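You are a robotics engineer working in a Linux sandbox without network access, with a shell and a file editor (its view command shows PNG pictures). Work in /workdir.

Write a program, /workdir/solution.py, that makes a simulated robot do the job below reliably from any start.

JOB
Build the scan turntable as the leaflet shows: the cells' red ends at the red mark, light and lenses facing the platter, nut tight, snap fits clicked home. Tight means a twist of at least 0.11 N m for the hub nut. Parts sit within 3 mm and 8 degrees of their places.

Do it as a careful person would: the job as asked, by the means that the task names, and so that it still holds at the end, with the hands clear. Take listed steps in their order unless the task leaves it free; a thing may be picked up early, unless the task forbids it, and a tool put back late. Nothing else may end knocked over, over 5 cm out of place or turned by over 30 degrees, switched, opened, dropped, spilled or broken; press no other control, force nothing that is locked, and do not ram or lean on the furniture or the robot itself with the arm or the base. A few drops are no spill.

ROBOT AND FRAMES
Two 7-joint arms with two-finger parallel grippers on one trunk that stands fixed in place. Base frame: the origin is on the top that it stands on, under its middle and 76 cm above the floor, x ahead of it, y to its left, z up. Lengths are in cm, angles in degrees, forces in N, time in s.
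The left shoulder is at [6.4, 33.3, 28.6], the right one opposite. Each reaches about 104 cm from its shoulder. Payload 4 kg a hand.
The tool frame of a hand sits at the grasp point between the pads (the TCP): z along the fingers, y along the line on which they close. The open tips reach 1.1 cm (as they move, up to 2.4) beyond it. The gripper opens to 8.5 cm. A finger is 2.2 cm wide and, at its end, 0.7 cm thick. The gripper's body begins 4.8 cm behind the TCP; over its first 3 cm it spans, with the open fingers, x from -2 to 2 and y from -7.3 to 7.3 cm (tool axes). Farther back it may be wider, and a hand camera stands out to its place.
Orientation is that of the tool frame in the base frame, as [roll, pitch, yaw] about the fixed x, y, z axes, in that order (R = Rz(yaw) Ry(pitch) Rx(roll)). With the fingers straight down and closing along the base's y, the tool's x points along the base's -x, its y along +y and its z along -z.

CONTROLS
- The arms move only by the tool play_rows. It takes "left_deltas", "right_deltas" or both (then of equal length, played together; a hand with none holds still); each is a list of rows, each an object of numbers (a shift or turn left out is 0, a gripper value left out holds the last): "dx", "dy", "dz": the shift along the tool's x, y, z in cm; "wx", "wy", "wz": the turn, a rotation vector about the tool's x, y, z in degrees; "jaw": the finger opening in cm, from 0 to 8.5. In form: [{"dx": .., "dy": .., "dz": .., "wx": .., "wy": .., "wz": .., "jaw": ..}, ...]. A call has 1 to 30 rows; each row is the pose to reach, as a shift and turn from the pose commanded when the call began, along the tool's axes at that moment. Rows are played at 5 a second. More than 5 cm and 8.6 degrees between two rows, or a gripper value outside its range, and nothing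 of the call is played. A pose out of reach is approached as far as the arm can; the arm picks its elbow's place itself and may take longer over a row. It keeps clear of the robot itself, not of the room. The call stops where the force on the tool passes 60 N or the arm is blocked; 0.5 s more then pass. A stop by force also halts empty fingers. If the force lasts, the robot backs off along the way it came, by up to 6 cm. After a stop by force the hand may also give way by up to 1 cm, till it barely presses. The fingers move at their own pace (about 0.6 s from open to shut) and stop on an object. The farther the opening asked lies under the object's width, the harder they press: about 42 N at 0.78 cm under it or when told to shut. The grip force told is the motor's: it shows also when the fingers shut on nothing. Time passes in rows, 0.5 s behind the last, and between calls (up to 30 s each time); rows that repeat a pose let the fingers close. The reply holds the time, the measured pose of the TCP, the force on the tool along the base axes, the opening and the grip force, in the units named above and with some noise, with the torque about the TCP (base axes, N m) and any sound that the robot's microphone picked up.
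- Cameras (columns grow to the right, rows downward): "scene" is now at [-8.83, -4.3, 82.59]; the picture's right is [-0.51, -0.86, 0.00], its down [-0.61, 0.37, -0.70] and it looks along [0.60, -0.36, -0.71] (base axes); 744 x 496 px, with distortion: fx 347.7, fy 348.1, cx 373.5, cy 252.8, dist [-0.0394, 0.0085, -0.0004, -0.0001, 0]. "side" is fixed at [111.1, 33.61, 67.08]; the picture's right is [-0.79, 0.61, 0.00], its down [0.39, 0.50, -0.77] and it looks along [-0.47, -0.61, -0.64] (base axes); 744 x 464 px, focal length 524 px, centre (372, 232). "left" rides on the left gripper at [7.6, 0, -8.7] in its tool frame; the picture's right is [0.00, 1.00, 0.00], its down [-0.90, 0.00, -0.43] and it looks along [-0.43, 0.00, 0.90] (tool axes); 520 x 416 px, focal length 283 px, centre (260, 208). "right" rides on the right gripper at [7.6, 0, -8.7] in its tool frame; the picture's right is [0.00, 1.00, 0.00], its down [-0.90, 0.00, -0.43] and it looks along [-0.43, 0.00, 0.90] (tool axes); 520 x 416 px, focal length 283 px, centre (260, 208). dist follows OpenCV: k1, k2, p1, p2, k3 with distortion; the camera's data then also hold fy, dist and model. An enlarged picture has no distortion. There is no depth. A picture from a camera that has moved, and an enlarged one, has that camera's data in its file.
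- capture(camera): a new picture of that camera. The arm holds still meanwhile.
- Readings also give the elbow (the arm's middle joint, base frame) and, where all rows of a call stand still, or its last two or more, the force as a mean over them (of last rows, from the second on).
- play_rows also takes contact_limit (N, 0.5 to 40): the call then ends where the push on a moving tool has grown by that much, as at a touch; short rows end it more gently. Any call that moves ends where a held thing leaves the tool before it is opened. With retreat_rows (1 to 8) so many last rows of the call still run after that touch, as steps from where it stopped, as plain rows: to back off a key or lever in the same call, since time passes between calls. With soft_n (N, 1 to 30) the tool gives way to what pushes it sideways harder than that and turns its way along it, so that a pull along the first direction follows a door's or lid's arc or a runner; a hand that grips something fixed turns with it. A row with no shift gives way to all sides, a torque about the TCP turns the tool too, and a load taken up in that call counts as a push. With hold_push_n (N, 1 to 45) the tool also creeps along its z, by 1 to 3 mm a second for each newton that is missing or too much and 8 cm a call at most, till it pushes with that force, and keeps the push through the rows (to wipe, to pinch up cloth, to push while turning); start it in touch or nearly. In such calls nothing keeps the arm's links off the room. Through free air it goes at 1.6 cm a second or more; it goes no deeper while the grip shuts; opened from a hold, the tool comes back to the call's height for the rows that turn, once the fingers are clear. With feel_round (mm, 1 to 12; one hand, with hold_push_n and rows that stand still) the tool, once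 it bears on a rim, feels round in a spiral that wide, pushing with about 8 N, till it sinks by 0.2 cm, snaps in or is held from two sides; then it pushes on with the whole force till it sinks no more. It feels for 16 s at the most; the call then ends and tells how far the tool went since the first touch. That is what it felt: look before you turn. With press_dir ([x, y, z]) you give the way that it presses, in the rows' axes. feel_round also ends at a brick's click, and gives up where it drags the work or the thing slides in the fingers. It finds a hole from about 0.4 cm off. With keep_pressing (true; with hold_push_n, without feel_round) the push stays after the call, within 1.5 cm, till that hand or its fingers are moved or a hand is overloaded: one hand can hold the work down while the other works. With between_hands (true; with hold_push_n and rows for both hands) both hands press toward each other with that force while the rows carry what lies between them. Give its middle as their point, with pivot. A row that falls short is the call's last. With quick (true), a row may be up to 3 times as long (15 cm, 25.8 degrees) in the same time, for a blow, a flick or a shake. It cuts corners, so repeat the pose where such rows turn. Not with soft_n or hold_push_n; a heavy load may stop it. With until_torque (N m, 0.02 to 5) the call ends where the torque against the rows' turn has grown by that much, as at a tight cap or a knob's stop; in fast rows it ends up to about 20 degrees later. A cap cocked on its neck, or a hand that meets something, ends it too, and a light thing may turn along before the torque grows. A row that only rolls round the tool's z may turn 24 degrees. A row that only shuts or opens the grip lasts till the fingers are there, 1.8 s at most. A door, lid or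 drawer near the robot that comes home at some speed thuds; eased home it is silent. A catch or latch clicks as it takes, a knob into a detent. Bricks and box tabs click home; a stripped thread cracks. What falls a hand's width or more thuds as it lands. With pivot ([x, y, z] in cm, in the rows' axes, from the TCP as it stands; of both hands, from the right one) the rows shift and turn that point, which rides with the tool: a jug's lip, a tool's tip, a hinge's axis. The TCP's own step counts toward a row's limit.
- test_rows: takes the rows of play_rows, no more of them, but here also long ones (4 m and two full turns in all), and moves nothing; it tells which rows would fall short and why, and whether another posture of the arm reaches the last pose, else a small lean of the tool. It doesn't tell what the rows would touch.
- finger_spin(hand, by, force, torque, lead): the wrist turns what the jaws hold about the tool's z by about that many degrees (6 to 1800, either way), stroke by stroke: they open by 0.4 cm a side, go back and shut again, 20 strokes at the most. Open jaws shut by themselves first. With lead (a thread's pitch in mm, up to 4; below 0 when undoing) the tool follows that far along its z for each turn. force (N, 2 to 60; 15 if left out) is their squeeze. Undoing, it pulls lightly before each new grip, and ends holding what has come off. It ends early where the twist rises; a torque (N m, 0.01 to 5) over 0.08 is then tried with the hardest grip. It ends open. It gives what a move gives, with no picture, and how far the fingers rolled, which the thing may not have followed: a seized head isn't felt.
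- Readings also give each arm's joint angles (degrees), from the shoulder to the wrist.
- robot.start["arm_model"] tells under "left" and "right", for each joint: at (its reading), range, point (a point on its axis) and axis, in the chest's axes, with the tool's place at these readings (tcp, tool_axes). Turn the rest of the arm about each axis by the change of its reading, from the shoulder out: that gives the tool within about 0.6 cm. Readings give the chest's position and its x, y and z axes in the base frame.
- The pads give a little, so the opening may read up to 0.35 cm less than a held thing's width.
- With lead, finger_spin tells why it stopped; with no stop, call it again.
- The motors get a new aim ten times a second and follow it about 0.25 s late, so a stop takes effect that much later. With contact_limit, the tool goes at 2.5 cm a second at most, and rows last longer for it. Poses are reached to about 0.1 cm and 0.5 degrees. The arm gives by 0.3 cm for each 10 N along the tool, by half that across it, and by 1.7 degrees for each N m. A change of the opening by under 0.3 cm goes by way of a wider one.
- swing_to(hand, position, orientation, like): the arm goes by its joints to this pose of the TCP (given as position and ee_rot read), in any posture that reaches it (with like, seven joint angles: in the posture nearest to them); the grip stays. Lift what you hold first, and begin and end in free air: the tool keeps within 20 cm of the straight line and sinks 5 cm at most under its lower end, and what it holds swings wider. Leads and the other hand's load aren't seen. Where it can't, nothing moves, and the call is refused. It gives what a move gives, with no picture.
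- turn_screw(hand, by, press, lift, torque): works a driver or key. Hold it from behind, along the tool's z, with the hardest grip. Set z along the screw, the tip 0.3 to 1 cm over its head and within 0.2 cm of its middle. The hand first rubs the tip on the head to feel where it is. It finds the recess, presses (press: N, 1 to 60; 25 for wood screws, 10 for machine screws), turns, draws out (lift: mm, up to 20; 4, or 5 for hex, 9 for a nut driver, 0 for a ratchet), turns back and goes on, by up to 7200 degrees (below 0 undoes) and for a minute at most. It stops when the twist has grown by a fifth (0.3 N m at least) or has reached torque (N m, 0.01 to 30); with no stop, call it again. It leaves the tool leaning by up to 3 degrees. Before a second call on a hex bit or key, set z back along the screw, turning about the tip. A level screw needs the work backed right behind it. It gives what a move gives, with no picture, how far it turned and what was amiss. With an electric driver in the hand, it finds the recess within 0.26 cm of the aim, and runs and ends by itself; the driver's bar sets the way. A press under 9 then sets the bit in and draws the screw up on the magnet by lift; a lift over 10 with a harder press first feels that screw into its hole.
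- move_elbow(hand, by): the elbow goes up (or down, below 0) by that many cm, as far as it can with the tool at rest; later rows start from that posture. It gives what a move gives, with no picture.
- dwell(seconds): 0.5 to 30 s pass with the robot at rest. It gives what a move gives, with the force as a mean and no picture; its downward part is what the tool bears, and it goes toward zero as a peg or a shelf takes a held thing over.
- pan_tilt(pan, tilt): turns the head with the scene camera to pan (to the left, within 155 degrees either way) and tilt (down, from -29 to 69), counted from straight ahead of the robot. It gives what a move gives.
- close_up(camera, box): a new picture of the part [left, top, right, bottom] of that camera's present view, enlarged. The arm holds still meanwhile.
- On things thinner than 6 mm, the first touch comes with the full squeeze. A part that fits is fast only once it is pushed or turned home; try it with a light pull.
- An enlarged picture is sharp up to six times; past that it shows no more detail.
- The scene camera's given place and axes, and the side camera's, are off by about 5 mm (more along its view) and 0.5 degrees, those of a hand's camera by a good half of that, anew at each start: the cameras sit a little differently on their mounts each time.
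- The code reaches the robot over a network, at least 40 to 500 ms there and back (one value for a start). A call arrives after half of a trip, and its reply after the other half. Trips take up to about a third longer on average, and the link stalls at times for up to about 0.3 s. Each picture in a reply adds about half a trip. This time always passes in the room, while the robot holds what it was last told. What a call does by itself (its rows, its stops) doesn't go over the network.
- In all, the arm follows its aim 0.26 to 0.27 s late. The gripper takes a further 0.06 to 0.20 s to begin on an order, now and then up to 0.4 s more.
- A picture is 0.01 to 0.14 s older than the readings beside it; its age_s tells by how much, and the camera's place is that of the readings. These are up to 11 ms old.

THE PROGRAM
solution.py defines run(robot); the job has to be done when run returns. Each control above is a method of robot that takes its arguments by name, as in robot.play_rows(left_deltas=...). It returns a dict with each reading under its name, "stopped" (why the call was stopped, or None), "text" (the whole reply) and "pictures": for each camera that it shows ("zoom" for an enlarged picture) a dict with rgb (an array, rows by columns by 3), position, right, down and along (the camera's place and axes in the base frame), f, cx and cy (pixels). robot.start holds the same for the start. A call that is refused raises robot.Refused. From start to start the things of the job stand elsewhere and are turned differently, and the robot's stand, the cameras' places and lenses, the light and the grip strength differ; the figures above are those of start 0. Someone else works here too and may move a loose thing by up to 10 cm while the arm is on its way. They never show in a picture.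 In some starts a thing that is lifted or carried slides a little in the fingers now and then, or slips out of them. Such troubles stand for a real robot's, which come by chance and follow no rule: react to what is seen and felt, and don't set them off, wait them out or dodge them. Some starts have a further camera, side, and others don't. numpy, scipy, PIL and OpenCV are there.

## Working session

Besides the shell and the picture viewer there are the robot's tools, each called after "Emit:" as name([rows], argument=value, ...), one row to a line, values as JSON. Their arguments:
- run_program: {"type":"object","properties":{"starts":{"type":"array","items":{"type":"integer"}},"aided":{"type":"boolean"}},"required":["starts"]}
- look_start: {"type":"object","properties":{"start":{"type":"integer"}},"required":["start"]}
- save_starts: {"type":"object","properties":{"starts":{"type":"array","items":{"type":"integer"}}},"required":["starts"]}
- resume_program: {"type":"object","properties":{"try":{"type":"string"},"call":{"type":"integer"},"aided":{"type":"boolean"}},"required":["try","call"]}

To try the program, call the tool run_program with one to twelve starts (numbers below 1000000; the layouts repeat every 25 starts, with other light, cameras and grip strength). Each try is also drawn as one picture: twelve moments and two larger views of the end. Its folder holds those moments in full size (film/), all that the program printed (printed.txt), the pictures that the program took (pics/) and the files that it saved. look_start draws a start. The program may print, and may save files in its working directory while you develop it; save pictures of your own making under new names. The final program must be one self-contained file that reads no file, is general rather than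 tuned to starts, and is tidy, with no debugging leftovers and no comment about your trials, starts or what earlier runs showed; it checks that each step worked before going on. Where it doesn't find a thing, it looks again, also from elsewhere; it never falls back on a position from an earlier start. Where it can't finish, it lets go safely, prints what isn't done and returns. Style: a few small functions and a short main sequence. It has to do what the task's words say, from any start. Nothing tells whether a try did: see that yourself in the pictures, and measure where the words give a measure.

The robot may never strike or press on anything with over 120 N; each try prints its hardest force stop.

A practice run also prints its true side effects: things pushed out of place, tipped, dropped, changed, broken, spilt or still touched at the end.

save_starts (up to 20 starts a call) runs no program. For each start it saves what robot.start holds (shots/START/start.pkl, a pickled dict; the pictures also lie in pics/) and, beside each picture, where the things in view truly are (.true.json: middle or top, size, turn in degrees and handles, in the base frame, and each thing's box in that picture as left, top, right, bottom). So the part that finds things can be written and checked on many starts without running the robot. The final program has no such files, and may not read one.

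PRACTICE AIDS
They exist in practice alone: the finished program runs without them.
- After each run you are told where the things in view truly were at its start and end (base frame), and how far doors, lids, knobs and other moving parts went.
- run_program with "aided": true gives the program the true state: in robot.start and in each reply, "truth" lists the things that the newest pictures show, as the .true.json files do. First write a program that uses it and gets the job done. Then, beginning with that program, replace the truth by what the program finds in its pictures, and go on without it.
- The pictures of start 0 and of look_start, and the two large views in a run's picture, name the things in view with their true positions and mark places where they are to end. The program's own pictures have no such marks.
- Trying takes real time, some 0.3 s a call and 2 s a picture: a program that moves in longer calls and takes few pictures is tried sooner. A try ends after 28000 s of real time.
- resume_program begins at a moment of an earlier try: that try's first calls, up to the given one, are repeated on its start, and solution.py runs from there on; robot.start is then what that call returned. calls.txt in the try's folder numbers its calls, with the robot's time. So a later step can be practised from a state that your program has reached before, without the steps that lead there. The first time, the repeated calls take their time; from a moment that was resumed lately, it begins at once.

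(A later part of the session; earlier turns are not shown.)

```bash
cd /workdir && cat src/e_arm.py src/d_bench.py
```

```text
# ---------------------------------------------------------------- the arm

UPPER_ARM, FOREARM, HAND = 42.1, 31.4, 31.0
NEAREST, FARTHEST = 26.5, 72.3
WIDE_OPEN = 8.5


class Arm:
    """One arm. Rows count from the pose last commanded, which is kept track of as the aim."""

    def __init__(self, robot, side):
        self.robot, self.side, self.sign = robot, side, 1 if side == 'right' else -1
        self.shoulder = np.add(robot.start['chest position'], (6, -33 * self.sign, 0))
        self.camera = Camera()
        self.clicks = 0         # the snap fits heard to take, less those heard to let go
        self.read(robot.start)
        self.aim = self.pose

    def read(self, reply):
        turn = Rotation.from_euler('xyz', reply[self.side + '_ee_rot'], degrees=True)
        self.pose = pose(reply[self.side + '_position'], turn.as_rotvec(degrees=True))
        self.opening = reply[self.side + '_gripper_width']
        self.angles = np.array(reply[self.side + '_joint angles'])
        self.force = np.array(reply.get(self.side + '_mean force', reply[self.side + '_force']))

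    def call(self, control, **arguments):
        try:
            reply = getattr(self.robot, control)(**arguments)
        except self.robot.Refused as refusal:
            raise Setback(f'{control} was refused: {refusal}') from None
        heard = ' '.join(re.findall('heard.*', reply['text']))
        self.clicks += heard.count('snap') - heard.count('pop')
        if self.side + '_position' in reply:
            self.read(reply)
        return reply

    def act(self, control, **arguments):
        """A control that moves this hand in its own way."""
        reply = self.call(control, hand=self.side, **arguments)
        self.aim = self.pose
        return reply

    # -- postures, with the elbow up

    def joints(self, T):
        """For one pose or many: the wrist's distance from the shoulder, and the joint angles."""
        x, y, height = np.moveaxis(T[..., :3, 3] - HAND * T[..., :3, 2] - self.shoulder, -1, 0)
        out, heading = np.hypot(x, y), np.arctan2(y, x)
        far = np.hypot(out, height)
        bend = np.arccos(np.clip((far ** 2 - UPPER_ARM ** 2 - FOREARM ** 2)
                                 / (2 * UPPER_ARM * FOREARM), -1, 1))
        lean = np.arctan2(out, height) - np.arctan2(FOREARM * np.sin(bend),
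                                                    UPPER_ARM + FOREARM * np.cos(bend))
        forearm = Rotation.from_euler('ZY', np.stack([heading, lean + bend], -1)).as_matrix()
        R = np.swapaxes(forearm, -1, -2) @ T[..., :3, :3]
        return far, np.degrees([self.sign * heading, lean, 0 * lean, bend,
                                -self.sign * np.arctan2(R[..., 1, 2], R[..., 0, 2]),
                                np.arccos(np.clip(R[..., 2, 2], -1, 1)),
                                -self.sign * np.arctan2(-R[..., 2, 1], R[..., 2, 0])])

    def strain(self, T):
        """How awkward these poses are for the arm; infinite for those out of its reach."""
        far, (_, lean, _, _, twist, flex, roll) = self.joints(T)
        easy = ((NEAREST < far) & (far < FARTHEST) & (lean > -25) & (10 < flex) & (flex < 112)
                & (abs(twist) < 95) & (abs(roll) < 160))
        return np.where(easy, 0.03 * abs(roll) + 0.3 * np.maximum(abs(roll) - 135, 0)
                        + 4 * np.maximum(abs(far - 49.5) - 21, 0), np.inf)

    def headroom(self, T, terrain):
        """By how much the upper arm and the forearm clear the terrain, even if the elbow sags."""
        heading, lean = self.joints(T)[1][:2]
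        upper_arm = UPPER_ARM * (spin(self.sign * heading) @ pitch(lean))[:3, 2]
        elbow = self.shoulder + upper_arm - 5 * UP
        axes = np.vstack([np.linspace(elbow, self.shoulder, 9)[:5],
                          np.linspace(elbow, apply(T, (0, 0, -HAND)), 8)])
        return terrain.above(np.vstack([axes + corner for corner in rectangle(8, 8, -4.5)]))

    def posture(self, T):
        """A pose as the wrist's reach, heading and height, and the tool's lean and roll."""
        x, y, height = T[:3, 3] - HAND * T[:3, 2] - self.shoulder
        heading = np.degrees(np.arctan2(y, x))
        tool = spin(-heading) @ T
        lean = swing(-UP, tool[:3, 2])
        upright = pose(turn=-lean) @ tool
        roll = np.degrees(np.arctan2(-upright[0, 1], upright[1, 1]))
        likely = 180 + self.sign * self.joints(T)[1][6]
        return np.array([np.hypot(x, y), heading, height, *lean[:2],
                         likely + (roll - likely + 180) % 360 - 180])

    def pose_of(self, posture, lift=0):
        out, heading, height, *lean, roll = posture
        height += lift
        out = min(out, np.sqrt(max((FARTHEST + 0.4) ** 2 - height ** 2, 1)))
        return (pose(self.shoulder) @ spin(heading) @ pose((out, 0, height), (*lean, 0))
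                @ spin(roll) @ DOWN @ shift(z=HAND))

    # -- moves

    def play(self, poses, jaw=None, **options):
        """Goes through these poses; returns why it stopped early, or None."""
        while poses:
            start, poses = self.aim, straight(self.aim, poses[0], 4.9) + poses[1:]
            batch, poses = poses[:30], poses[30:]
            steps = [inv(start) @ T for T in batch]
            rows = [dict(zip(('dx', 'dy', 'dz', 'wx', 'wy', 'wz'),
                             map(float, (*step[:3, 3], *rotvec(step)))),
                         **({} if jaw is None else {'jaw': float(jaw)})) for step in steps]
            stopped = self.call('play_rows', **{self.side + '_deltas': rows}, **options)['stopped']
            if 'hold_push_n' in options:
                self.aim = shift(z=self.pose[2, 3] - start[2, 3]) @ start
            elif stopped or norm((self.pose - batch[-1])[:3, 3]) > 0.6:
                way = [between(A, B, share / 10) for A, B in zip([start] + batch, batch)
                       for share in range(11)]
                nearest = min(way, key=lambda T: norm((T - self.pose)[:3, 3]))
                self.aim = nearest if norm((nearest - self.pose)[:3, 3]) < 0.25 else self.pose
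            else:
                trust = 0.6 if norm(steps[-1][:3, 3]) > 8 else 0.2
                self.aim = between(batch[-1], self.pose, trust * (norm(self.force) < 2.5))
            if stopped and 'left the tool' in stopped:
                raise Setback('it slipped out of the fingers')
            if stopped:
                return stopped
        return None

    def line(self, T, step=2.0, **options):
        return self.play(straight(self.aim, T, step), **options)

    def settle(self, T):
        """Goes to a pose near by, and corrects if the tool is not truly there."""
        self.line(T, 1)
        for _ in range(3):
            if norm((self.pose - T)[:2, 3]) > 0.11:
                self.play([T])

    def jaws(self, opening):
        self.play([self.aim] * 2, jaw=opening)

    def push(self, force, **options):
        """Presses straight down."""
        self.play([self.aim] * 5, hold_push_n=force, press_dir=list(-self.aim[2, :3]), **options)

    def swing_to(self, T):
        turn = Rotation.from_matrix(T[:3, :3]).as_euler('xyz', True)
        self.act('swing_to', position=T[:3, 3].tolist(), orientation=turn.tolist(),
                 like=self.joints(T)[1].tolist())

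    def lift(self, posture, points, room, terrain):
        """How far a posture has to be raised for the arm and these points of the tool to pass."""
        lift = max(0, room - terrain.above(apply(self.pose_of(posture), points)))
        while self.headroom(self.pose_of(posture, lift), terrain) < 0 and lift < 25:
            lift += 1
        return lift

    def travel(self, goal, terrain, load=None, jaw=None):
        """Goes round the shoulder to the goal, as low as the terrain lets the hand and its load."""
        points = hand(*[round(self.opening, 1)] * 2 if load else (0, WIDE_OPEN)).cloud
        room = 2.2 + 0.35 * load.kind.model.radius if load else 1.5
        if load:
            points = np.vstack([points, apply(inv(self.pose), load.cloud[::3])])
        start, end = self.posture(self.aim), self.posture(goal)
        way = end - start
        tilt = norm(way[3:5])
        length = norm(way[[0, 2]]) + np.radians(abs(way[1]) * (end[0] + 20) + tilt * HAND)
        count = int(max(length / (2.5 if load else 3.5), (abs(way[1] + way[5]) + tilt) / 7.5)) + 1
        postures = np.linspace(start, end, count + 1)
        lifts = [self.lift(posture, points, room, terrain) for posture in postures]
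        lifts = ndimage.maximum_filter(lifts, 3)
        lifts = np.minimum(np.maximum.accumulate(lifts), np.maximum.accumulate(lifts[::-1])[::-1])
        route = [self.pose_of(posture, lift) for posture, lift in zip(postures, lifts)]
        rise = straight(self.aim, route[0], 1.2 if load else 3) + route[:1]
        across = [T for a, b in zip(route, route[1:]) for T in straight(a, b, 4.8)]
        self.follow(rise + across + route[-1:] + straight(route[-1], goal, 2), jaw)

    def follow(self, route, jaw):
        """Goes along a route in stretches, and raises the elbow whenever it has swung aside."""
        length = 10 if tilts(np.array(route)).max() > 35 else 30
        for first in range(0, len(route), length):
            if self.play(route[first:first + length], jaw=jaw):
                raise Setback('the arm was stopped on its way')
            if abs(self.angles[2]) > 22:
                aim = self.aim
                self.act('move_elbow', by=25)
                self.line(aim)

    def picture(self, point=None, radius=0):
        """A view of what lies within the radius round a point, or of all that the camera sees."""
        whole = View(self.robot.start['pictures'][self.side], self.camera, self.pose, self.opening)
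        box = np.r_[0, 0, whole.size]
        if point is not None:
            half = np.round(np.clip(radius * whole.scale(point), 36, 200) / 4) * np.array([5, 4])
            middle = np.clip(np.round(whole.project(point)), half, whole.size - half)
            box = np.r_[middle - half, middle + half]
        reply = self.call('close_up', camera=self.side, box=[int(edge) for edge in box])
        return View(reply['pictures']['zoom'], self.camera, self.pose, self.opening)
# ---------------------------------------------------------------- the bench

GRID = 0.125
BENCH_CORNER, BENCH_CELLS = np.array([-72.0, -40.0]), (720, 1152)


def grown(grid, cm):
    size = 2 * int(round(cm / GRID)) + 1
    shape = cv2.MORPH_ELLIPSE if cm < 1.5 else cv2.MORPH_RECT
    return cv2.dilate(grid, cv2.getStructuringElement(shape, (size, size)))


def opened(mask, cm):
    return grown(1 - grown(np.uint8(~mask), cm / 2), cm / 2) > 0


def depth_in(mask):
    """For each cell of the mask, the distance to its border."""
    return cv2.distanceTransform(np.uint8(mask), cv2.DIST_L2, 3) * GRID


def stretch(wood, seen, column):
    """The columns round a given one in which most of what was seen is not wood."""
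    runs = ndimage.label(wood.sum(0) < 0.5 * seen.sum(0))[0]
    return runs == runs[column]


class Bench:
    """Maps of the bench round the base: where the mat lies, and where unknown things stand."""

    def __init__(self, base, views, pillars):
        self.frame, self.pillars = placed(base.pose, base.pose[:3, 3] * [1, 1, 0]), pillars
        seen, wood = np.zeros((2, *BENCH_CELLS), bool)
        for view in views:
            window, pixels, rgb = self.plan_view(view)
            shown = view.open_at(pixels, [])
            seen[window] |= shown
            wood[window] |= shown & (view.likeness(rgb, 'wood') > 0.6)
        outline = cv2.convexHull(cv2.findNonZero(np.uint8(opened(wood, 0.7))))
        self.table = cv2.fillConvexPoly(np.zeros(BENCH_CELLS, np.uint8), outline, 1)
        seen, (row, column) = seen & (self.table > 0), self.cells(base.middle)
        rows = self.cells(base.cloud)[0]
        for _ in range(2):
            columns = stretch(wood[rows], seen[rows], column)
            rows = stretch(wood[:, columns].T, seen[:, columns].T, row)
        self.mat = np.outer(rows, columns)
        self.clutter, self.seen = np.zeros((2, *BENCH_CELLS), bool)
        self.note(views, [base])

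    def cells(self, points):
        """The rows and columns of the maps that lie under these points."""
        at = np.round((apply(inv(self.frame), points)[..., :2] - BENCH_CORNER) / GRID).astype(int)
        return at[..., 1].clip(0, BENCH_CELLS[0] - 1), at[..., 0].clip(0, BENCH_CELLS[1] - 1)

    def places(self, rows, columns):
        x, y = BENCH_CORNER
        return apply(self.frame, np.stack([x + GRID * columns, y + GRID * rows,
                                           MAT_TOP + 0 * rows], -1))

    def floor(self, point):
        return MAT_TOP * self.mat[self.cells(point)]

    def plan_view(self, view):
        """The window of the maps that a view takes in, the pixels of its cells, their colours."""
        corners = view.ground(view.size * [[0, 0], [0, 1], [1, 0], [1, 1]], MAT_TOP)
        window = tuple(slice(i.min(), i.max() + 1) for i in self.cells(corners))
        pixels = view.project(self.places(*np.mgrid[window]))
        blur = max(0.8, 0.06 * view.scale(corners.mean(0)))
        return window, pixels, sample(cv2.GaussianBlur(view.rgb, (0, 0), blur), pixels)

    def note(self, views, things):
        """Maps anew what these views show: clutter stands where none of them shows bare ground."""
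        framed, seen, bare = np.zeros((3, *BENCH_CELLS), bool)
        on_mat, on_table = depth_in(~self.mat) < 0.8, depth_in(self.mat) < 0.8
        for view in views:
            window, pixels, rgb = self.plan_view(view)
            shown = view.open_at(pixels, things + self.pillars)
            framed[window] |= view.inside(pixels)
            seen[window] |= shown
            bare[window] |= shown & (on_mat[window] & (view.likeness(rgb, 'mat') > 0.5)
                                     | on_table[window] & (view.likeness(rgb, 'wood') > 0.5))
        odd = seen & ~bare & (depth_in(self.table) > 1.5)
        odd = np.where(on_table, opened(odd, 1.2), opened(odd, 0.25))
        taken = functools.reduce(self.stamp, things, np.zeros(BENCH_CELLS, np.float32))
        self.clutter[seen], self.seen = odd[seen], self.seen | seen
        self.clutter[(grown(taken, 0.25) > 0) | (grown(taken, 2) > 0) & framed & ~seen] = False

    def stamp(self, heights, thing):
        """Raises a height map by the solids of a thing."""
        for solid in thing.kind.model.solids:
            corners = apply(thing.pose, np.vstack([solid.lower, solid.upper]))
            rows, columns = self.cells(corners)
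            window = heights[rows.min():rows.max() + 1, columns.min():columns.max() + 1]
            outline = cv2.convexHull(np.int32(np.c_[columns - columns.min(), rows - rows.min()]))
            np.maximum(window, cv2.fillConvexPoly(np.zeros_like(window), outline,
                                                  corners[:, 2].max()), out=window)
        return heights

    def bulky(self):
        """The mask of the clutter that is too large to be a part."""
        labels = ndimage.label(self.clutter)[0]
        return self.clutter & (np.bincount(labels.ravel())[labels] * GRID ** 2 > 200)

    def clutter_heights(self):
        """Unknown things are taken to be about as high as they are wide. Bulky ones, such as
        the leaflet's stand, are taken to rise steeply away from the mat."""
        high = grown(1 + 2 * depth_in(self.clutter), 4) * self.clutter
        bulky, away = self.bulky(), depth_in(~self.mat)
        if bulky.any():
            stand = bulky | ~self.seen & (grown(np.uint8(bulky), 8) > 0)
            high = np.maximum(high, stand * (1 + 1.7 * (away - away[bulky].min())))
        return np.float32(MAT_TOP * self.mat + np.minimum(high, 28))

    def terrain(self, things, least=0):
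        heights = functools.reduce(self.stamp, (*things, *self.pillars), self.clutter_heights())
        return Terrain(self, heights, least)


class Terrain:
    """The height of everything on the bench, with a narrow and a wide margin round it."""

    def __init__(self, bench, heights, least):
        self.bench, self.narrow = bench, grown(heights, 0.125)
        self.wide = np.maximum(grown(heights, 1.25), least)

    def above(self, points, wide=True):
        """By how much the lowest of these points clears what is under it."""
        heights = self.wide if wide else self.narrow
        return (points[..., 2] - heights[self.bench.cells(points)]).min(-1)

    def height(self, point):
        return self.wide[self.bench.cells(point)]

    def free_places(self, room):
        """Places on the mat or the table with so much bare room round them."""
        bench = self.bench
        bare = bench.seen & (self.narrow < MAT_TOP + 0.1)
        free = np.maximum(depth_in(bare & bench.mat), depth_in(bare & ~bench.mat & bench.table) - 1)
        places = bench.places(*(16 * i for i in np.nonzero(free[::16, ::16] > room)))
        return np.c_[places[:, :2], bench.floor(places)]


def shares(views, thing, others):
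    """How much of the thing each view shows."""
    return np.array([view.shows(thing.cloud[::9], others).mean() for view in views])


def sunk(thing, bench, others):
    """Whether a thing reaches into the bench, or deep into one of the others."""
    points = thing.cloud[::5]
    return (points[:, 2].min() < bench.floor(points).min() - 0.4
            or any(other.kind.model.holds(apply(inv(other.pose), points), margin).mean() > share
                   for other in others for margin, share in ((0.1, 0.5), (-0.3, 0.12))))


def screened(thing, others, direction):
    """Whether much of a thing has one of the others before it, in that direction."""
    points, eye = thing.cloud[::9], thing.middle + 100 * direction
    return any(other.kind.model.hides(*(apply(inv(other.pose), p) for p in (points, eye))).mean()
               > 0.35 for other in others)


def merit(thing):
    """A thing's score, less a little if it would have had to topple over."""
    return thing.score * (1 - 0.15 * (upset(thing.kind, thing.pose) > 60))


def recognise(views, bench, guess, others, top):
    """The pose that a part near the guess, and not higher than top, has in close views of it.
    The first of the others is the base, whose edges must not be taken for the part's."""
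    def credible(thing):
        return not sunk(thing, bench, others) and novelty(views, thing, others[0]) > 0.56

    kind, best = guess.kind, fit_resting(views, guess, others)
    distance, turn = misfit(best, guess.pose)
    best.score *= distance < 1 and turn < 12 or credible(best)
    heights = np.arange(bench.floor(guess.cloud).min(), min(top, 15) + 0.6, 0.3)
    for enough, *ways in ((1, 1, 0), (0.55, len(kind.rests), 36), (0.45, 1, 180)):
        if best.score < enough:
            guesses = search(views, kind, [*mistakes(best), *turns_of(kind, *ways)], guess.middle,
                             2, heights)
            fits = [fit_resting(views, guess, others) for guess in guesses]
            best = max([best, *filter(credible, fits)], key=merit)
    gap = best.cloud[:, 2].min() - bench.floor(best.middle)
    return Thing(kind, shift(z=-gap * (abs(gap) < 0.27)) @ best.pose, best.score)


def apart(views, thing, others):
    """Whether a thing stands clear of the others, and is not just a second reading of one."""
    return (not screened(thing, others, -UP)
            and (shares(views, thing, others) >= 0.6 * shares(views, thing, []) - 0.1).all())


def best_first(things):
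    return sorted(things, key=lambda thing: -thing.score)


def sightings(views, bench, kind, known, thorough, lift=0):
    """Poses in which a part of this kind may be at rest, so far above the bench."""
    lean = 36 if kind.model.radius < 2 else 18 if len(kind.rests) == 1 else 0
    turns = turns_of(kind, len(kind.rests), lean) if thorough else turns_of(kind)
    on_table, bulky, found, things = grown(bench.table, 0.5), bench.bulky(), [], []
    height = MAT_TOP + lift + kind.model.middle[2]
    for view in views:
        for point in spots(view, kind, height, known, 12 if lift else 6):
            if on_table[bench.cells(point)]:
                found += search([view], kind, turns, point, 1.2 + 0.5 * kind.model.radius,
                                [bench.floor(point) + lift], known, count=2)
    for thing in best_first(found)[:24 if lift else 12]:
        shown = shares(views, thing, known)
        if shown.sum() > 0.7:
            thing = fit(list(itertools.compress(views, shown > 0.5 * shown.max())), thing,
                        CLOSE_FIT[:5], known, (1, 1, 0.3, 4, 4, 10))
            cell = bench.cells(thing.middle)
            thing.score = merit(thing) * on_table[cell] * (1 - 0.4 * bulky[cell])
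            things.append(thing)
    return things


def foremost(things, count):
    """So many of the best things, each in a place of its own."""
    things = best_first(thing for thing in things if thing.score > 0.25)
    return [thing for i, thing in enumerate(things)
            if all(norm(thing.middle - better.middle) > 2 for better in things[:i])][:count]


def whereabouts(views, bench, kind, others):
    """The likeliest few poses of a part, on the bench or on the base: the first of the others."""
    base = others[0]
    on_base = [replace(thing, score=thing.score * novelty([view], thing, base))
               for view in itertools.compress(views, shares(views, base, []) > 0.2)
               for thing in sightings([view], bench, kind, others[1:], True, lift=2.5)
               if screened(thing, [base], -UP)]
    on_bench = sightings(views, bench, kind, others, True)
    return best_first(foremost(on_bench, 3) + foremost(on_base, 2))


def spot_base(views, kind):
    """The base, as one of the views shows it, or None."""
    guesses = [fit([view], guess, (1, 0.7, 0.5, 0.3, 0.2, 0.2), leeway=FLAT)
               for view in views for point in spots(view, BASE, 2, [], 8)
               for guess in search([view], kind, turns_of(BASE), point, 8, [MAT_TOP], count=1)]
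    return max((guess for guess in guesses if guess.score > 0.42), key=merit, default=None)


def identify(views, bench, parts, base):
    """Finds these parts on the bench, the large and plain ones first."""
    found, doubtful = [], []

    def adopt(candidates, least):
        for thing in best_first(candidates):
            part = next((p for p in parts if p.kind is thing.kind and p not in found), None)
            if part and thing.score > least and apart(views, thing, found):
                part.pose, part.score = thing.pose, thing.score
                found.append(part)

    for thorough in (False, True):
        wanted = dict.fromkeys(part.kind for part in parts if part not in found)
        for kind in sorted(wanted, key=lambda kind: -kind.model.radius):
            candidates = sightings(views, bench, kind, [base, *found], thorough)
            adopt(candidates, 0.6)
            doubtful += candidates
    adopt(doubtful, 0.3)
```

```bash
cd /workdir && cat src/c_vision.py
```

```text
# ---------------------------------------------------------------- seeing

MOUNT = pose((7.6, 0, -8.7), (0, -25.5, 0)) @ spin(90)
BINS = 8

# For each colour: its hue (log red/green, log blue/green), the spread of both, and the span of
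# its brightness beside that of the picture's light places.
COLOURS = {'red': ((0.95, -0.27), (0.25, 0.25), (0, 9)),
           'green': ((-0.62, -0.38), (0.22, 0.22), (0, 9)),
           'blue': ((-0.22, 0.26), (0.14, 0.14), (0, 9)),
           'yellow': ((0.18, -1.0), (0.12, 0.45), (0, 9)),
           'wood': ((0.35, -0.68), (0.12, 0.24), (0, 9)),
           'mat': ((-0.03, -0.02), (0.13, 0.16), (0, 9)),
           'pale': ((0.02, -0.03), (0.1, 0.15), (0.6, 9)),
           'grey': ((0.02, 0), (0.1, 0.15), (0.2, 9)),
           'black': ((0.02, 0), (0.15, 0.2), (0, 0.62)),
           'metal': ((0.12, -0.2), (0.2, 0.4), (0, 9)),
           'hole': ((0, 0), (9, 9), (0, 9))}


def tip(opening):
    """How far the finger tips reach beyond the tool's centre."""
    return np.interp(opening, (0, 1.5, 2.5, 4, 6, 8.5), (2.39, 2.43, 2.4, 2.23, 1.88, 1.08))


@functools.lru_cache(None)
def fingers(opening):
    """The fingers as they stand in the camera's way, in the tool's frame."""
    end, pad = tip(opening) + 0.1, opening / 2
    link = Solid(rectangle(3.9, (0.5, 6.2), -7), rectangle(3.9, (pad, pad + 2), end - 5), 'black')
    finger = [box(2.3, (pad - 0.08, pad + 0.8), (end - 4, end), 'black'),
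              box(2.4, (pad - 0.08, pad + 1.5), (end - 5.5, end - 1.9), 'black'), link]
    return Kind('fingers', Model(finger + moved(finger, spin(180)), 3), 'black', 2)


def hue(rgb):
    light = np.log(np.asarray(rgb, np.float32) + 6)
    return light[..., ::2] - light[..., 1:2]


class Camera:
    """A hand camera: its place on the tool, and how it shows a neutral grey."""

    def __init__(self):
        self.mount, self.cast = MOUNT, np.zeros(2, np.float32)


class View:
    """A picture, with the pose of the tool that took it."""

    def __init__(self, picture, camera, tool, opening):
        self.rgb, self.focal = picture['rgb'], picture['f']
        self.centre = np.array([picture['cx'], picture['cy']]) - 0.5
        self.size = np.array(self.rgb.shape[1::-1])
        self.camera, self.tool = camera, tool
        self.fingers = Thing(fingers(round(opening, 1)), tool)
        self.level = float(np.percentile(self.rgb[::8, ::8].mean(2), 85))

    @property
    def pose(self):
        return self.tool @ self.camera.mount

    @property
    def eye(self):
        return self.pose[:3, 3]

    def project(self, points):
        q = apply(inv(self.pose), points)
        return q[..., :2] / np.maximum(q[..., 2:], 0.1) * self.focal + self.centre

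    def inside(self, pixels):
        return ((pixels > 2) & (pixels < self.size - 3)).all(-1)

    def scale(self, point):
        """Pixels to the cm at that point."""
        return self.focal / max(apply(inv(self.pose), point)[2], 1)

    def ground(self, pixels, height):
        """Where the rays through these pixels come down to that height."""
        rays = np.insert((pixels - self.centre) / self.focal, 2, 1, -1) @ self.pose[:3, :3].T
        return self.eye + rays * (height - self.eye[2]) / np.minimum(rays[..., 2:], -0.05)

    def shows(self, points, others=()):
        """Which points lie in the picture, behind neither the fingers nor other things."""
        shown = self.inside(self.project(points))
        for thing in (self.fingers, *others):
            model, rays = thing.kind.model, unit(points - self.eye)
            near = shown & (norm(np.cross(thing.middle - self.eye, rays)) < model.radius)
            if near.any():
                back = inv(thing.pose)
                shown[near] = ~model.hides(apply(back, points[near]), apply(back, self.eye))
        return shown

    def covered(self, things, margin):
        """The mask of the pixels that these things or the fingers cover."""
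        mask = np.zeros(self.rgb.shape[:2], np.uint8)
        for thing in (self.fingers, *things):
            model, rim = thing.kind.model, 1 + int(2 * margin * min(self.scale(thing.middle), 50))
            corners = apply(thing.pose, model.corners)
            ahead, pixels = (corners - self.eye) @ self.pose[:3, 2] > 0.1, self.project(corners)
            if self.inside(pixels).any() or ahead.all() and self.inside(pixels.mean(0)):
                for i in np.split(np.arange(len(corners)), model.first_corner[1:]):
                    outline = cv2.convexHull(np.int32(pixels[i].clip(-9000, 9000)))
                    cv2.fillConvexPoly(mask, outline, 1)
                    cv2.polylines(mask, [outline], True, 1, rim)
        return mask

    @functools.lru_cache(8)
    def outlines(self, thing):
        """The mask of the pixels on which the edges of a thing are to be expected."""
        model, mask = thing.kind.model, np.zeros(self.rgb.shape[:2], np.uint8)
        i = model.edges_seen(apply(inv(thing.pose), self.eye), len(model.points))
        pieces = model.along * model.length[:, None]
        ends = model.points[i, None] + pieces[i, None] * [[-0.5], [0.5]]
        strokes = np.int32(np.round(self.project(apply(thing.pose, ends))).clip(-9000, 9000))
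        thickness = 2 + int(0.1 * min(self.scale(thing.middle), 60))
        return cv2.polylines(mask, strokes, False, 1, thickness)

    def open_at(self, pixels, things, margin=0.3):
        """Which of these pixels lie in the picture, and not on the fingers or these things."""
        return self.inside(pixels) & (sample(self.covered(things, margin), pixels) == 0)

    def likeness(self, rgb, colour):
        """From 0 to 1, how well these pixel values fit that colour."""
        middle, spread, (low, high) = np.float32(COLOURS[colour])
        off = (hue(rgb) - self.camera.cast - middle) / spread
        light = np.asarray(rgb, np.float32).mean(-1) / self.level
        return (np.exp(-(off ** 2).sum(-1) / 4)
                * np.clip(1 + 5 * np.minimum(light - low, high - light), 0, 1))


def sample(image, pixels):
    flat = pixels.reshape(-1, pixels.shape[-2], 2).astype(np.float32)
    found = cv2.remap(image, flat, None, cv2.INTER_LINEAR, borderMode=cv2.BORDER_REPLICATE)
    return found.reshape(pixels.shape[:-1] + image.shape[2:])


def contours(rgb):
    """For each pixel, how surely an edge runs there, and twice the angle across it."""
    light = np.log(np.asarray(rgb, np.float32) + 25)
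    x, y = (cv2.Sobel(light, -1, *order, scale=0.125) for order in ((1, 0), (0, 1)))
    cos, sin = (x * x - y * y).mean(2), (2 * x * y).mean(2)
    strength = np.hypot(cos, sin)
    return strength / (strength + 0.03 ** 2), np.arctan2(sin, cos)


class Patch:
    """A square of a view round a point, at a set scale, as maps to match a model against."""

    def __init__(self, view, model, point, half, scale, others):
        self.view, self.model, self.zoom = view, model, scale / view.scale(point)
        self.corner = view.project(point) - half * scale / self.zoom
        steps = np.arange(int(2 * half * scale)) / self.zoom
        pixels = np.dstack(np.meshgrid(steps, steps)) + self.corner
        rgb = sample(cv2.GaussianBlur(view.rgb, (0, 0), max(0.6, 0.6 / self.zoom)), pixels)
        blind = ~view.open_at(pixels, others, 0)
        sure, across = contours(rgb)
        facing = [sure * np.maximum(np.cos(across - 2 * np.pi * k / BINS), 0) ** 2
                  for k in range(BINS)]
        edges = [cv2.GaussianBlur(cv2.dilate(f, np.ones((3, 3))), (0, 0), 0.8) for f in facing]
        self.edges = np.where(blind, 0.25, edges - 0.3 * cv2.blur(sure, (7, 7)))
        self.colours = np.where(blind, 0.6, [view.likeness(rgb, name) for name in model.palette])

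    def place(self, points):
        return (self.view.project(points) - self.corner) * self.zoom

    def scores(self, T, reach):
        """How well the model fits, from the pose T shifted by up to so many pixels each way."""
        model, eye = self.model, apply(inv(T), self.view.eye)
        edge, face = model.edges_seen(eye, 80), model.surface_seen(eye, 30)
        at = self.place(apply(T, model.points[edge]))
        along = self.place(apply(T, model.points[edge] + 0.05 * model.along[edge])) - at
        bins = np.round(np.arctan2(along[:, 0], -along[:, 1]) / np.pi * BINS).astype(int) % BINS
        colour = slid(self.colours, model.colours[face], self.place(apply(T, model.surface[face])),
                      np.ones(len(face)), reach)
        return (0.2 + 0.8 * colour) * slid(self.edges, bins, at, model.length[edge] * norm(along),
                                           reach)


def slid(maps, layers, places, weights, reach):
    """The weighted mean of the maps at these places, for each shift of them all within reach."""
    windows = sliding_window_view(maps, (2 * reach + 1,) * 2, axis=(1, 2))
    u, v = np.clip(np.round(places).astype(int) - reach, 0, windows.shape[1] - 1).T
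    return np.tensordot(np.float32(weights / max(weights.sum(), 1e-9)), windows[layers, v, u], 1)


@functools.lru_cache(None)
def turns_of(kind, ways=1, lean=0):
    """Orientations that cover a kind's first ways of lying, leaning by up to so many degrees."""
    step, rests = 18 if lean else 12, kind.rests[:ways]
    leans = [np.eye(4)] + [spin(a) @ pitch(tilt) @ spin(-a) for tilt in range(18, lean + 1, 18)
                           for a in np.arange(0, 360, 20 / np.sin(np.radians(min(tilt, 170))))]
    turns = np.array([tilt @ spin(a) @ rest for tilt in leans for rest in rests
                      for a in range(0, 360, step)])
    marks = np.c_[turns[:, :3, 2], turns[:, :3, 0] * (kind.folds < ROUND)]
    twin, keep = marks * [1, 1, 1, *[1 - 2 * (kind.folds == 2)] * 3], np.ones(len(turns), bool)
    for i in range(len(turns)):
        if keep[i]:
            alike = np.minimum(norm(marks[i + 1:] - marks[i]), norm(twin[i + 1:] - marks[i]))
            keep[i + 1:] &= alike > np.radians(0.8 * step)
    return turns[keep]


def search(views, kind, turns, point, reach, heights, others=(), count=3):
    """The best few poses within reach of a point, with the lowest corner at one of the heights."""
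    model = kind.model
    scale, level = min(28 / model.radius, 12), np.mean(heights)
    half = 1.3 * (model.radius + 1.4 * reach + np.ptp(heights) / 2) + 3 / scale
    steps = np.arange(-int(reach * scale), int(reach * scale) + 1) / scale
    shifts = np.stack(np.meshgrid(steps, steps, heights - level), -1).reshape(-1, 3)
    patches = [Patch(view, model, point, half, scale, others) for view in views]
    moves = [np.round(p.place(point + shifts) - p.place(point)).astype(int) for p in patches]
    reaches = [min(abs(move).max(), int(half * scale) - 2) for move in moves]
    cells = [np.clip(move + far, 0, 2 * far) @ [1, 2 * far + 1]
             for move, far in zip(moves, reaches)]
    found = []
    for turn in turns:
        low = apply(turn, model.points)[:, 2].min() - apply(turn, model.middle)[2]
        T = placed(turn, [*point[:2], level - low]) @ shift(*-model.middle)
        total = sum(patch.scores(T, far).ravel()[cell]
                    for patch, far, cell in zip(patches, reaches, cells)) / len(views)
        found.append(Thing(kind, pose(shifts[total.argmax()]) @ T, total.max()))
    distinct = []
    for thing in sorted(found, key=lambda thing: -thing.score):
        if len(distinct) < count and all(misfit(thing, other.pose)[1] > 25 for other in distinct):
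            distinct.append(thing)
    return distinct


def likenesses(kind, T):
    """All the poses in which a part looks as it does in T; a round one has its y level first."""
    if kind.folds == ROUND:
        T = T @ spin(np.degrees(np.arctan2(T[2, 1], T[2, 0])))
    return np.array([T @ spin(360 * k / kind.folds) for k in range(kind.folds)])


def upset(kind, T):
    """By how many degrees a part in the pose T is tipped from the way it sits in the build."""
    return abs(angle(T[:3, 2], UP) - angle(kind.rests[0][:3, 2], UP))


def mistakes(thing):
    """The orientations that a thing's own may easily have been taken for."""
    turns = (0,) if thing.kind.folds == ROUND else (0, 90, 180, 270)
    return [thing.pose @ pitch(flip) @ spin(turn) for flip in (0, 180) for turn in turns]


def misfit(thing, T):
    """How far, in cm and degrees, a thing is from the pose T, its symmetry allowed for."""
    kind, step = thing.kind, inv(T) @ thing.pose
    if kind.folds == ROUND:
        turn = angle(step[:3, 2], UP)
        turn = min(turn, 180 - turn) if kind is ROLLER else turn
    else:
        turn = min(norm(rotvec(step @ spin(180 * k))) for k in range(kind.folds))
    return norm(thing.middle - apply(T, kind.model.middle)), turn


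def match(view, thing, reach, others):
    """For the edge points in view: where they are, the direction across the edge, how far
    that way the picture shows an edge, how clearly, and the length that each stands for."""
    model, T = thing.kind.model, thing.pose
    i = model.edges_seen(apply(inv(T), view.eye), 600)
    i = i[view.shows(apply(T, model.points[i]), others)]
    points = apply(T, model.points[i])
    if not len(i):
        return points, points, *np.zeros((3, 0))
    at, scale = view.project(points), view.scale(points.mean(0))
    along = view.project(apply(T, model.points[i] + 0.02 * model.along[i])) - at
    length, along = model.length[i] * np.minimum(norm(along) / (0.02 * scale), 1), unit(along)
    across = np.c_[-along[:, 1], along[:, 0]]
    grain = max(1, view.focal / 700)
    wide = max(1.5 * grain, reach * scale)
    steps = np.arange(-int(3 * wide / grain) - 3, int(3 * wide / grain) + 4) * grain / 2
    smooth = cv2.GaussianBlur(view.rgb.astype(np.float32), (0, 0), 0.8 * grain)
    profile = np.log(25 + sum(sample(smooth, (at + k * grain * along)[:, None]
                                     + steps[:, None] * across[:, None]) for k in (-2, 0, 2)) / 3)
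    slope = norm(np.gradient(profile, axis=1)) * 2 / np.sqrt(3)
    inner = slope[:, 1:-1]
    peaks = (inner >= slope[:, :-2]) & (inner > slope[:, 2:])
    j = np.argmax(peaks * np.sqrt(inner) * np.exp(-(steps[1:-1] / wide) ** 2 / 2), 1) + 1
    a, b, c = (slope[np.arange(len(j)), j + k] for k in (-1, 0, 1))
    off = steps[j] + np.clip((a - c) / np.minimum(a - 2 * b + c, -1e-9), -1, 1) * grain / 4
    normals = np.c_[across, -(across * (at - view.centre)).sum(1) / view.focal]
    depth = apply(inv(view.pose), points)[:, 2]
    return (points, normals @ view.pose[:3, :3].T, off * depth / view.focal,
            b * b / (b * b + 0.02 ** 2), length)


FREE = (1, 1, 1, 20, 20, 20)
LEVEL = (1, 1, 1, 0.01, 0.01, 5)
FLAT = (1, 1, 0.001, 0.01, 0.01, 3)
CLOSE_FIT = (0.4, 0.3, 0.2, 0.15, 0.1, 0.07, 0.05, 0.05)
WIDE_FIT = (0.8, 0.6, *CLOSE_FIT)


def fit(views, thing, reaches, others=(), leeway=FREE, pivot=None, camera=None):
    """The thing, moved until its edges lie on those of the pictures. The leeway is how far it
    may plausibly shift, and turn about its middle or a pivot. A given camera is set right too."""
    frame, moved_by = pose(thing.middle if pivot is None else pivot), np.zeros(12)
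    leeway = np.r_[leeway, [0.3] * 3 + [0.5] * 3 if camera else [1e-4] * 6]
    first, mount = inv(frame) @ thing.pose, camera and camera.mount
    thing = Thing(thing.kind, thing.pose)
    for reach in reaches:
        normal, right = np.diag(leeway ** -2.0), -moved_by / leeway ** 2
        for view in views:
            points, across, off, clear, length = match(view, thing, reach, others)
            rows = [np.c_[across @ F[:3, :3], np.radians(np.cross(points - F[:3, 3], across))
                          @ F[:3, :3]] for F in (frame, view.pose)]
            rows = np.c_[rows[0], -rows[1]]
            weights = clear * length / (1 + (2 * off / reach) ** 2) / 0.03 ** 2
            normal, right = normal + rows.T * weights @ rows, right + rows.T * weights @ off
        moved_by += np.linalg.solve(normal, right)
        thing.pose = frame @ pose(moved_by[:3], moved_by[3:6]) @ first
        if camera:
            camera.mount = mount @ pose(moved_by[6:9], moved_by[9:])
    thing.score = np.mean([agreement(view, thing, others) for view in views])
    return thing


def levelled(thing):
    """The thing, tipped the least way that lets it stand or lie level."""
    axes = likenesses(thing.kind, thing.pose)[0, :3, :3].T
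    upmost = max([*axes, *-axes], key=lambda axis: axis[2])
    return Thing(thing.kind, thing.turned(swing(upmost, UP)))


def fit_resting(views, guess, others):
    """The best fit from a guess; a level one unless the pictures clearly speak against it."""
    free = fit(views, guess, CLOSE_FIT, others)
    level = fit(views, levelled(free), CLOSE_FIT[2:], others, LEVEL)
    best = level if level.score > free.score - 0.02 else free
    if best.kind is BUSH and upset(BUSH, best.pose) > 90:
        best.pose = best.pose @ shift(z=1) @ pitch(180)
    return best


def agreement(view, thing, others=()):
    """From 0 to 1, how well a picture bears out the thing's edges and colours."""
    model, near = thing.kind.model, max(0.06, 1.2 / view.scale(thing.middle))
    _, _, off, clear, length = match(view, thing, near, others)
    face = model.surface_seen(apply(inv(thing.pose), view.eye), 100)
    face = face[view.shows(apply(thing.pose, model.surface[face]), others)]
    if length.sum() < 1 or not len(face):
        return 0
    rgb = sample(view.rgb, view.project(apply(thing.pose, model.surface[face])))
    colour = np.choose(model.colours[face], [view.likeness(rgb, c) for c in model.palette]).mean()
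    return np.average(clear * np.exp(-(off / near) ** 2 / 2), weights=length) * (0.2 + 0.8 * colour)


def novelty(views, thing, base):
    """The share of a thing's edges that do not lie where the base shows edges of its own."""
    model, fresh = thing.kind.model, [[True]]
    for view in views:
        i = model.edges_seen(apply(inv(thing.pose), view.eye), 200)
        points = apply(thing.pose, model.points[i])
        fresh.append((sample(view.outlines(base), view.project(points)) == 0)[view.shows(points)])
    return np.concatenate(fresh).mean()


def colour_cast(views, base):
    """The hue in which the views show the plate of the base, which is a neutral grey."""
    plate = apply(base.pose, [(x, y, 0) for x in range(-9, 11) for y in (-6, 6)])
    return np.median(np.vstack([hue(sample(view.rgb, view.project(plate)))[view.shows(plate)]
                                for view in views]), axis=0)


def spots(view, kind, height, others, most):
    """The points at that height under which the picture has outlines and the kind's colour."""
    size = np.sort(np.ptp(kind.model.cloud, axis=0))[1] * view.scale(view.ground(view.size / 2, 0))
    rgb = cv2.GaussianBlur(view.rgb, (0, 0), 1)[::2, ::2]
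    free = 1 - view.covered(others, 0.3)[::2, ::2]
    sure, across = contours(rgb)
    layers = sure, sure * np.cos(across), sure * np.sin(across), view.likeness(rgb, kind.colour)
    total, cos, sin, colour = (ndimage.gaussian_filter(ndimage.uniform_filter(
        layer * free, int(0.6 * size)), size / 12) for layer in layers)
    hope = np.sqrt(np.maximum(total - np.hypot(cos, sin), 0)) * colour * free
    v, u = np.nonzero((hope == ndimage.maximum_filter(hope, int(size / 3) + 3)) & (hope > 0.025))
    best = np.argsort(-hope[v, u])[:most]
    return view.ground(2.0 * np.c_[u[best], v[best]], height)
```

```bash
cd /workdir && cat harness.py build.py lg.sh t12.py ed.py
```

```text
"""Development wrapper: runs prog.py and logs what it does (to log.txt in the run's folder)."""
import os; os.environ['OPENBLAS_NUM_THREADS']='1'
import sys; sys.path.insert(0,'/workdir')
import pickle,time,re,importlib.util,shutil,traceback
import numpy as np, cv2
cv2.setNumThreads(1); np.set_printoptions(precision=2,suppress=True,linewidth=220)
shutil.copy('/workdir/prog.py','prog_used.py')
import prog as P
from prog import *
NAMES={'control card':CARD,'support roller':ROLLER,'thrust bush':BUSH,'dotted platter':PLATTER,'gear motor':MOTOR,'drive wheel':WHEEL,'battery cell':CELL,'battery cover':COVER,'speed knob':KNOB,'hub nut':NUT,'prop stage':STAGE,'camera mast':MAST,'fill light':LIGHT}
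S=dict(job=None,t=0,calls=0,truth=[],pics=0,t0=time.time(),home=None); F=open('log.txt','w'); REC=open('rec.pkl','wb')
def log(*a): print(f"[{S['calls']} {S['t']:.0f}s]",*a,file=F,flush=True)
def rel(T): return inv(S['job'].base.pose)@T
def where(t):
    tr=[x for x in S['truth'] if NAMES.get(x['name']) is t.kind]
    e=min((t.middle-x['centre'] for x in tr),key=norm,default=None)
    return f"{t.kind.name} at {apply(inv(S['job'].base.pose),t.middle)} upset {upset(t.kind,t.pose):.1f} score {t.score:.2f}"+(f' err {e}' if e is not None else '')
def rec(tag,**k): pickle.dump((tag,k),REC); REC.flush()
def pack(v): return dict(png=cv2.imencode('.png',v.rgb)[1],n=v.n,focal=v.focal,centre=v.centre,tool=v.tool,opening=v.opening,truth=v.truth)
def th(t): return (t.kind.name,t.pose.copy(),t.score)
class Proxy:
    def __init__(s,r): s.r=r; s.start=r.start; s.Refused=r.Refused
    def __getattr__(s,n):
        def f(**k):
            S['calls']+=1
            try: r=getattr(s.r,n)(**k)
            except s.Refused as e: log('   REFUSED',n,e); raise
            S['t']=r.get('t',S['t'])
            if r.get('pictures'): S['truth']=r.get('truth') or []
            notes=[l for l in r['text'].split('\n') if l and not re.match(r'(t|left_\w+|right_\w+|left_joint angles|right_joint angles|(left|right)_mean force|chest \w+|head pan, tilt):|(left|right) joints allow',l)]
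            notes=[x for x in notes if not re.match('hardest press|stops so far',x) and 'changed by as much' not in x and not(n=='move_elbow' and 'out of reach' in x)]
            if any('leant' in x for x in notes): notes.insert(0,str({k_:v for k_,v in r.items() if 'angles' in k_ or 'elbow' in k_ or '_position' in k_}).replace(' ',''))
            if n!='close_up' and notes: log('     ',n,' | '.join(x[:330 if n=='finger_spin' or x[0]=='{' else 110] for x in notes))
            elif 'heard' in r['text']: log('      close_up',r['text'][:200])
            return r
        return f
def wrap(owner,name,after,before=None):
    f=getattr(owner,name)
    def g(*a,**k):
        if before: before(*a,**k)
        try: r=f(*a,**k)
        except Setback as e:
            if not getattr(e,'logged',0): log('  SETBACK in',name,e); e.logged=1
            raise
        if after: after(r,*a,**k)
        return r
    setattr(owner,name,g)
def pic(v,arm,*a,**k):
    v.n=S['calls']; v.opening=arm.opening; v.truth=S['truth']; S['last']=v; S['views']=S.get('views',[])[-40:]+[v]
wrap(Arm,'picture',pic)
def surveyed(r,j):
    C=inv(MOUNT)@j.arm.camera.mount
    log('base',j.base.pose[:3,3],rotvec(j.base.pose),f'{j.base.score:.2f}','mount',C[:3,3],rotvec(C),'cast',j.arm.camera.cast,j.arm.side,f'cpu {time.process_time():.0f}')
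    log('loose',' '.join(f'{t.kind.name.split()[-1]}({p[0]:.0f},{p[1]:.0f}){t.score:.2f}' for t in j.loose for p in [apply(inv(j.base.pose),t.middle)]))
    rec('survey',views=[pack(v) for v in S['views'] if v.camera is j.arm.camera],base=j.base.pose,mount=j.arm.camera.mount,cast=j.arm.camera.cast,side=j.arm.side,loose=[th(t) for t in j.loose])
wrap(Job,'survey',surveyed)
def fit_list(j): return [(p.kind.name,T.copy(),1) for p,T in j.fitted.items()]
def insp0(j,p): S['guess']=th(p); S['n0']=S['calls']
def insp(r,j,p):
    log('  inspect',where(p) if r else 'NOT SEEN',*([f'moved {norm(p.pose[:3,3]-S["guess"][1][:3,3]):.2f}'] if r else []))
    V=[v for v in S['views'] if v.n>S['n0']][:4]
    rec('inspect',views=[pack(v) for v in V[::2]],wide=[pack(v) for v in V[1::2]],fitted=fit_list(j),guess=S['guess'],part=th(p),ok=bool(r),others=[th(t) for t in j.others(p)],mount=j.arm.camera.mount)
wrap(Job,'inspect',insp,insp0)
_wh=whereabouts
def whereabouts(views,bench,kind,others):
    r=_wh(views,bench,kind,others); log('  whereabouts',len(views),[where(t) for t in r])
    rec('search',views=[pack(v) for v in views],kind=kind.name,fitted=fit_list(S['job']),others=[th(t) for t in others]); return r
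def pick0(j,p,plan,views):
    g=plan.grip; log(f'  grip w {g.hold.width} open {g.opening:.1f} cost {g.cost:.0f} tilt {tilts(plan.start@g.tool):.0f}->{tilts(plan.goal@g.tool):.0f} goal',rel(plan.goal)[:3,3],'tool',g.tool[:3,3])
    rec('plan',start=plan.start,goal=plan.goal,tool=g.tool,width=g.hold.width,opening=g.opening,clutter=np.packbits(j.bench.clutter))
def picked(r,j,p,plan,views): log(f'  picked opening {j.arm.opening:.2f} q',j.arm.angles.round()); rec('above',views=[pack(S['views'][-2])],part=th(p))
wrap(Job,'pick',picked,pick0)
def inhand(r,j,p,*a):
    E=Thing(p.kind,j.held); log('  in hand: seen-held',r.middle-E.middle,rotvec(r.pose@inv(j.held)),f'score {r.score:.2f}',where(p).partition('err')[2])
    rec('hand',views=[pack(S['last'])],part=th(p),held=j.held,seen=th(r))
wrap(Job,'in_hand',inhand)
wrap(Job,'sink',lambda r,j,home,gently:log(f'  sink over {r:.2f} aside',apply(placed(inv(j.base.pose),[0,0,0]),(j.arm.pose-home)[:3,3])[:2],'F',j.arm.force))
wrap(Job,'insert',lambda r,j,p,seat:log('  inserted',rel(j.arm.pose@j.held)[:3,3]-rel(seat)[:3,3],j.arm.clicks,'F',j.arm.force))
wrap(Job,'press',lambda r,j,p:log('  pressed',p.kind.name,j.arm.clicks))
wrap(Job,'tighten',lambda r,j,p,seat:log('  tightened fast',p.tight))
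wrap(Job,'grasp',None); wrap(Job,'release',lambda r,j,p,g:None,lambda j,p,g:j.held is None and log('  release empty: opening',j.arm.opening,'z',j.arm.pose[2,3].round(2))); wrap(Job,'move',None); wrap(Job,'locate',None); wrap(Job,'recover',lambda r,j,p,g:log('  recovered, score',round(p.score,2)))
wrap(Job,'review',lambda r,j,p:log('  reviewed; fitted',len(j.fitted)))
def adv0(j,p):
    if time.time()-S['t0']>DEV.get('real',4200): raise TimeoutError
    if S.get('part') is not p: S['part']=p; log('==',p.kind.name)
    if p.kind.name in DEV.get('fakepop',[]) and j.arm.clicks>0 and not S.get('faked'):
        S['faked']=1; log('  TEST pull'); L=likenesses(p.kind,p.pose); pl=plan_move(j.arm,j.terrain(p),p,L,L); g=pl.start@pl.grip.tool
        j.arm.travel(g@shift(z=-3),j.terrain(),jaw=pl.grip.opening); j.grasp(p,pl.grip,g); j.arm.line(shift(z=.2)@j.arm.aim,.1); j.release(p,pl.grip); p.presses=0
def advanced(r,j,p):
    if p in j.fitted:
        seat=next((T for o,T in j.fitted.items() if o.kind is p.support),np.eye(4))@p.seat; q=Thing(p.kind,j.fitted[p])
        log('DONE',p.kind.name,q.middle-apply(seat,p.kind.model.middle),f'{misfit(q,seat)[1]:.1f}deg cpu {time.process_time():.0f} real {time.time()-S["t0"]:.0f}')
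wrap(Job,'advance',advanced,adv0)
def fb0(j,*a): S['b0']=j.base
wrap(Job,'follow_base',lambda r,j,*a:log('  base moved',(inv(S['b0'].pose)@j.base.pose)[:2,3],rotvec(inv(S['b0'].pose)@j.base.pose)[2:],f'{j.base.score:.2f}' if r else 'UNSEEN'),fb0)
def made(r,j,robot): S.update(job=j); j.parts=[p for p in j.parts if p.kind.name not in DEV.get('skip',[])]
wrap(Job,'__init__',made)
import json
DEV=json.load(open('/workdir/dev.json'))
def run(robot):
    try: P.run(Proxy(robot))
    except TimeoutError: print('DEV TIMEOUT'); log('DEV TIMEOUT')
    except Exception: log(traceback.format_exc()); raise
    j=S['job']; log('END',len(j.fitted))
    if j.bench:
      with contextlib.suppress(Setback):
        T=j.terrain(); vs=[]
        for _ in range(2): vs.append(j.look(T,apply(j.base.pose,(-2,0,5)),17,45,45,vs))
        cv2.imwrite('end.png',np.hstack([v.rgb for v in vs])[...,::-1]); rec('end',views=[pack(v) for v in vs],fitted=fit_list(j))
import glob,sys,re
src='\n\n'.join(open(f).read().rstrip('\n')+'\n' for f in sorted(glob.glob('/workdir/src/[a-z]_*.py')))
open('/workdir/prog.py','w').write(src)
if 'final' in sys.argv: open('/workdir/solution.py','w').write(src)
else:
    h=open('/workdir/harness.py').read()
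    h=h.replace("shutil.copy('/workdir/prog.py','prog_used.py')\nimport prog as P\nfrom prog import *\n","_run=run\n").replace('P.run(','_run(').replace("json.load(open('/workdir/dev.json'))",open('/workdir/dev.json').read().strip()).replace("import sys; sys.path.insert(0,'/workdir')\n",'')
    open('/workdir/solution.py','w').write("import os; os.environ['OPENBLAS_NUM_THREADS']='1'\n"+src+'\n\n'+h)
print(len(src.splitlines()),'lines')
#!/bin/bash
# usage: lg.sh run from_pattern n
awk -v p="$2" 'index($0,p){f=1} f' runs/$1/log.txt | head -${3:-30} | cut -c1-${4:-150}
from dv import *
import collections
class R: start=pickle.load(open('/workdir/shots/2/start.pkl','rb'))
KIND={k.name:k for k,_,_ in STEPS}
rng=np.random.default_rng(0); D=collections.defaultdict(collections.Counter)
for s in (2,6):
  V,B=load(s); cam=V[2].camera; V=[v for v in V if v.camera is cam]
  Bp0,cam.mount,cam.cast,found=pickle.load(open(f'data/found{s}.pkl','rb'))
  for k in range(12):
    j=Job(R); j.base=Thing(BASE,Bp0); j.arm=j.arms[int(B[0,0]>0)]; j.arm.camera=cam
    j.map_bench(V); j.bench.clutter[:]=False
    Bp=Bp0@shift(*rng.normal(0,.15,2))@spin(rng.normal(0,.6)); j.base=Thing(BASE,Bp)
    for n,p in enumerate(j.parts):
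        seat=j.seat_of(p); kind=p.kind
        p.pose=Bp@shift(-27,0,-1.2+(1.19 if kind is ROLLER else .7 if kind is CELL else 0))@spin(rng.uniform(-60,60))@kind.rests[0]; p.score=1
        d=plan_move(j.arm,j.terrain(p),p,likenesses(kind,p.pose),likenesses(kind,seat),31)
        o='NONE' if not d else f'w{d.grip.hold.width} c{d.grip.cost:.0f} t{tilts(d.goal@d.grip.tool):.0f}'
        D[n,kind.name][o]+=1
        p.pose=seat if kind is not NUT else shift(z=-.65)@seat
        if kind.snap and k<4:
            res=[]
            for o in [p,*j.fitted]:
                if o.kind.snap and (o is p or kind in (WHEEL,HEAD)):
                    g=plan_touch(j.arm,j.terrain(o),apply(placed(Bp,o.pose[:3,3]),o.kind.tops),0,0,(0,15,-15))
                    D['touch',kind.name,o.kind.name]['none' if g is None else f'{np.round(apply(inv(Bp),g[:3,3])[:2]-apply(inv(Bp),o.pose[:3,3])[:2])+0} t{tilts(g):.0f} y{abs(g[:3,1]@Bp[:3,0]):.1f}']+=1
        j.fitted[p]=inv(Bp)@p.pose; j.base=j.assembly()
for k,v in D.items(): print(k,dict(v))
def edit(p,*pairs):
    p='/workdir/'+p; s=open(p).read()
    for a,b in pairs:
        assert s.count(a)==1,(p,a,s.count(a))
        s=s.replace(a,b)
    open(p,'w').write(s)
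def between(p,start,end,new):
    p='/workdir/'+p; s=open(p).read(); i=s.index(start); j=s.index(end,i) if end else len(s)
    open(p,'w').write(s[:i]+new+s[j:])
```

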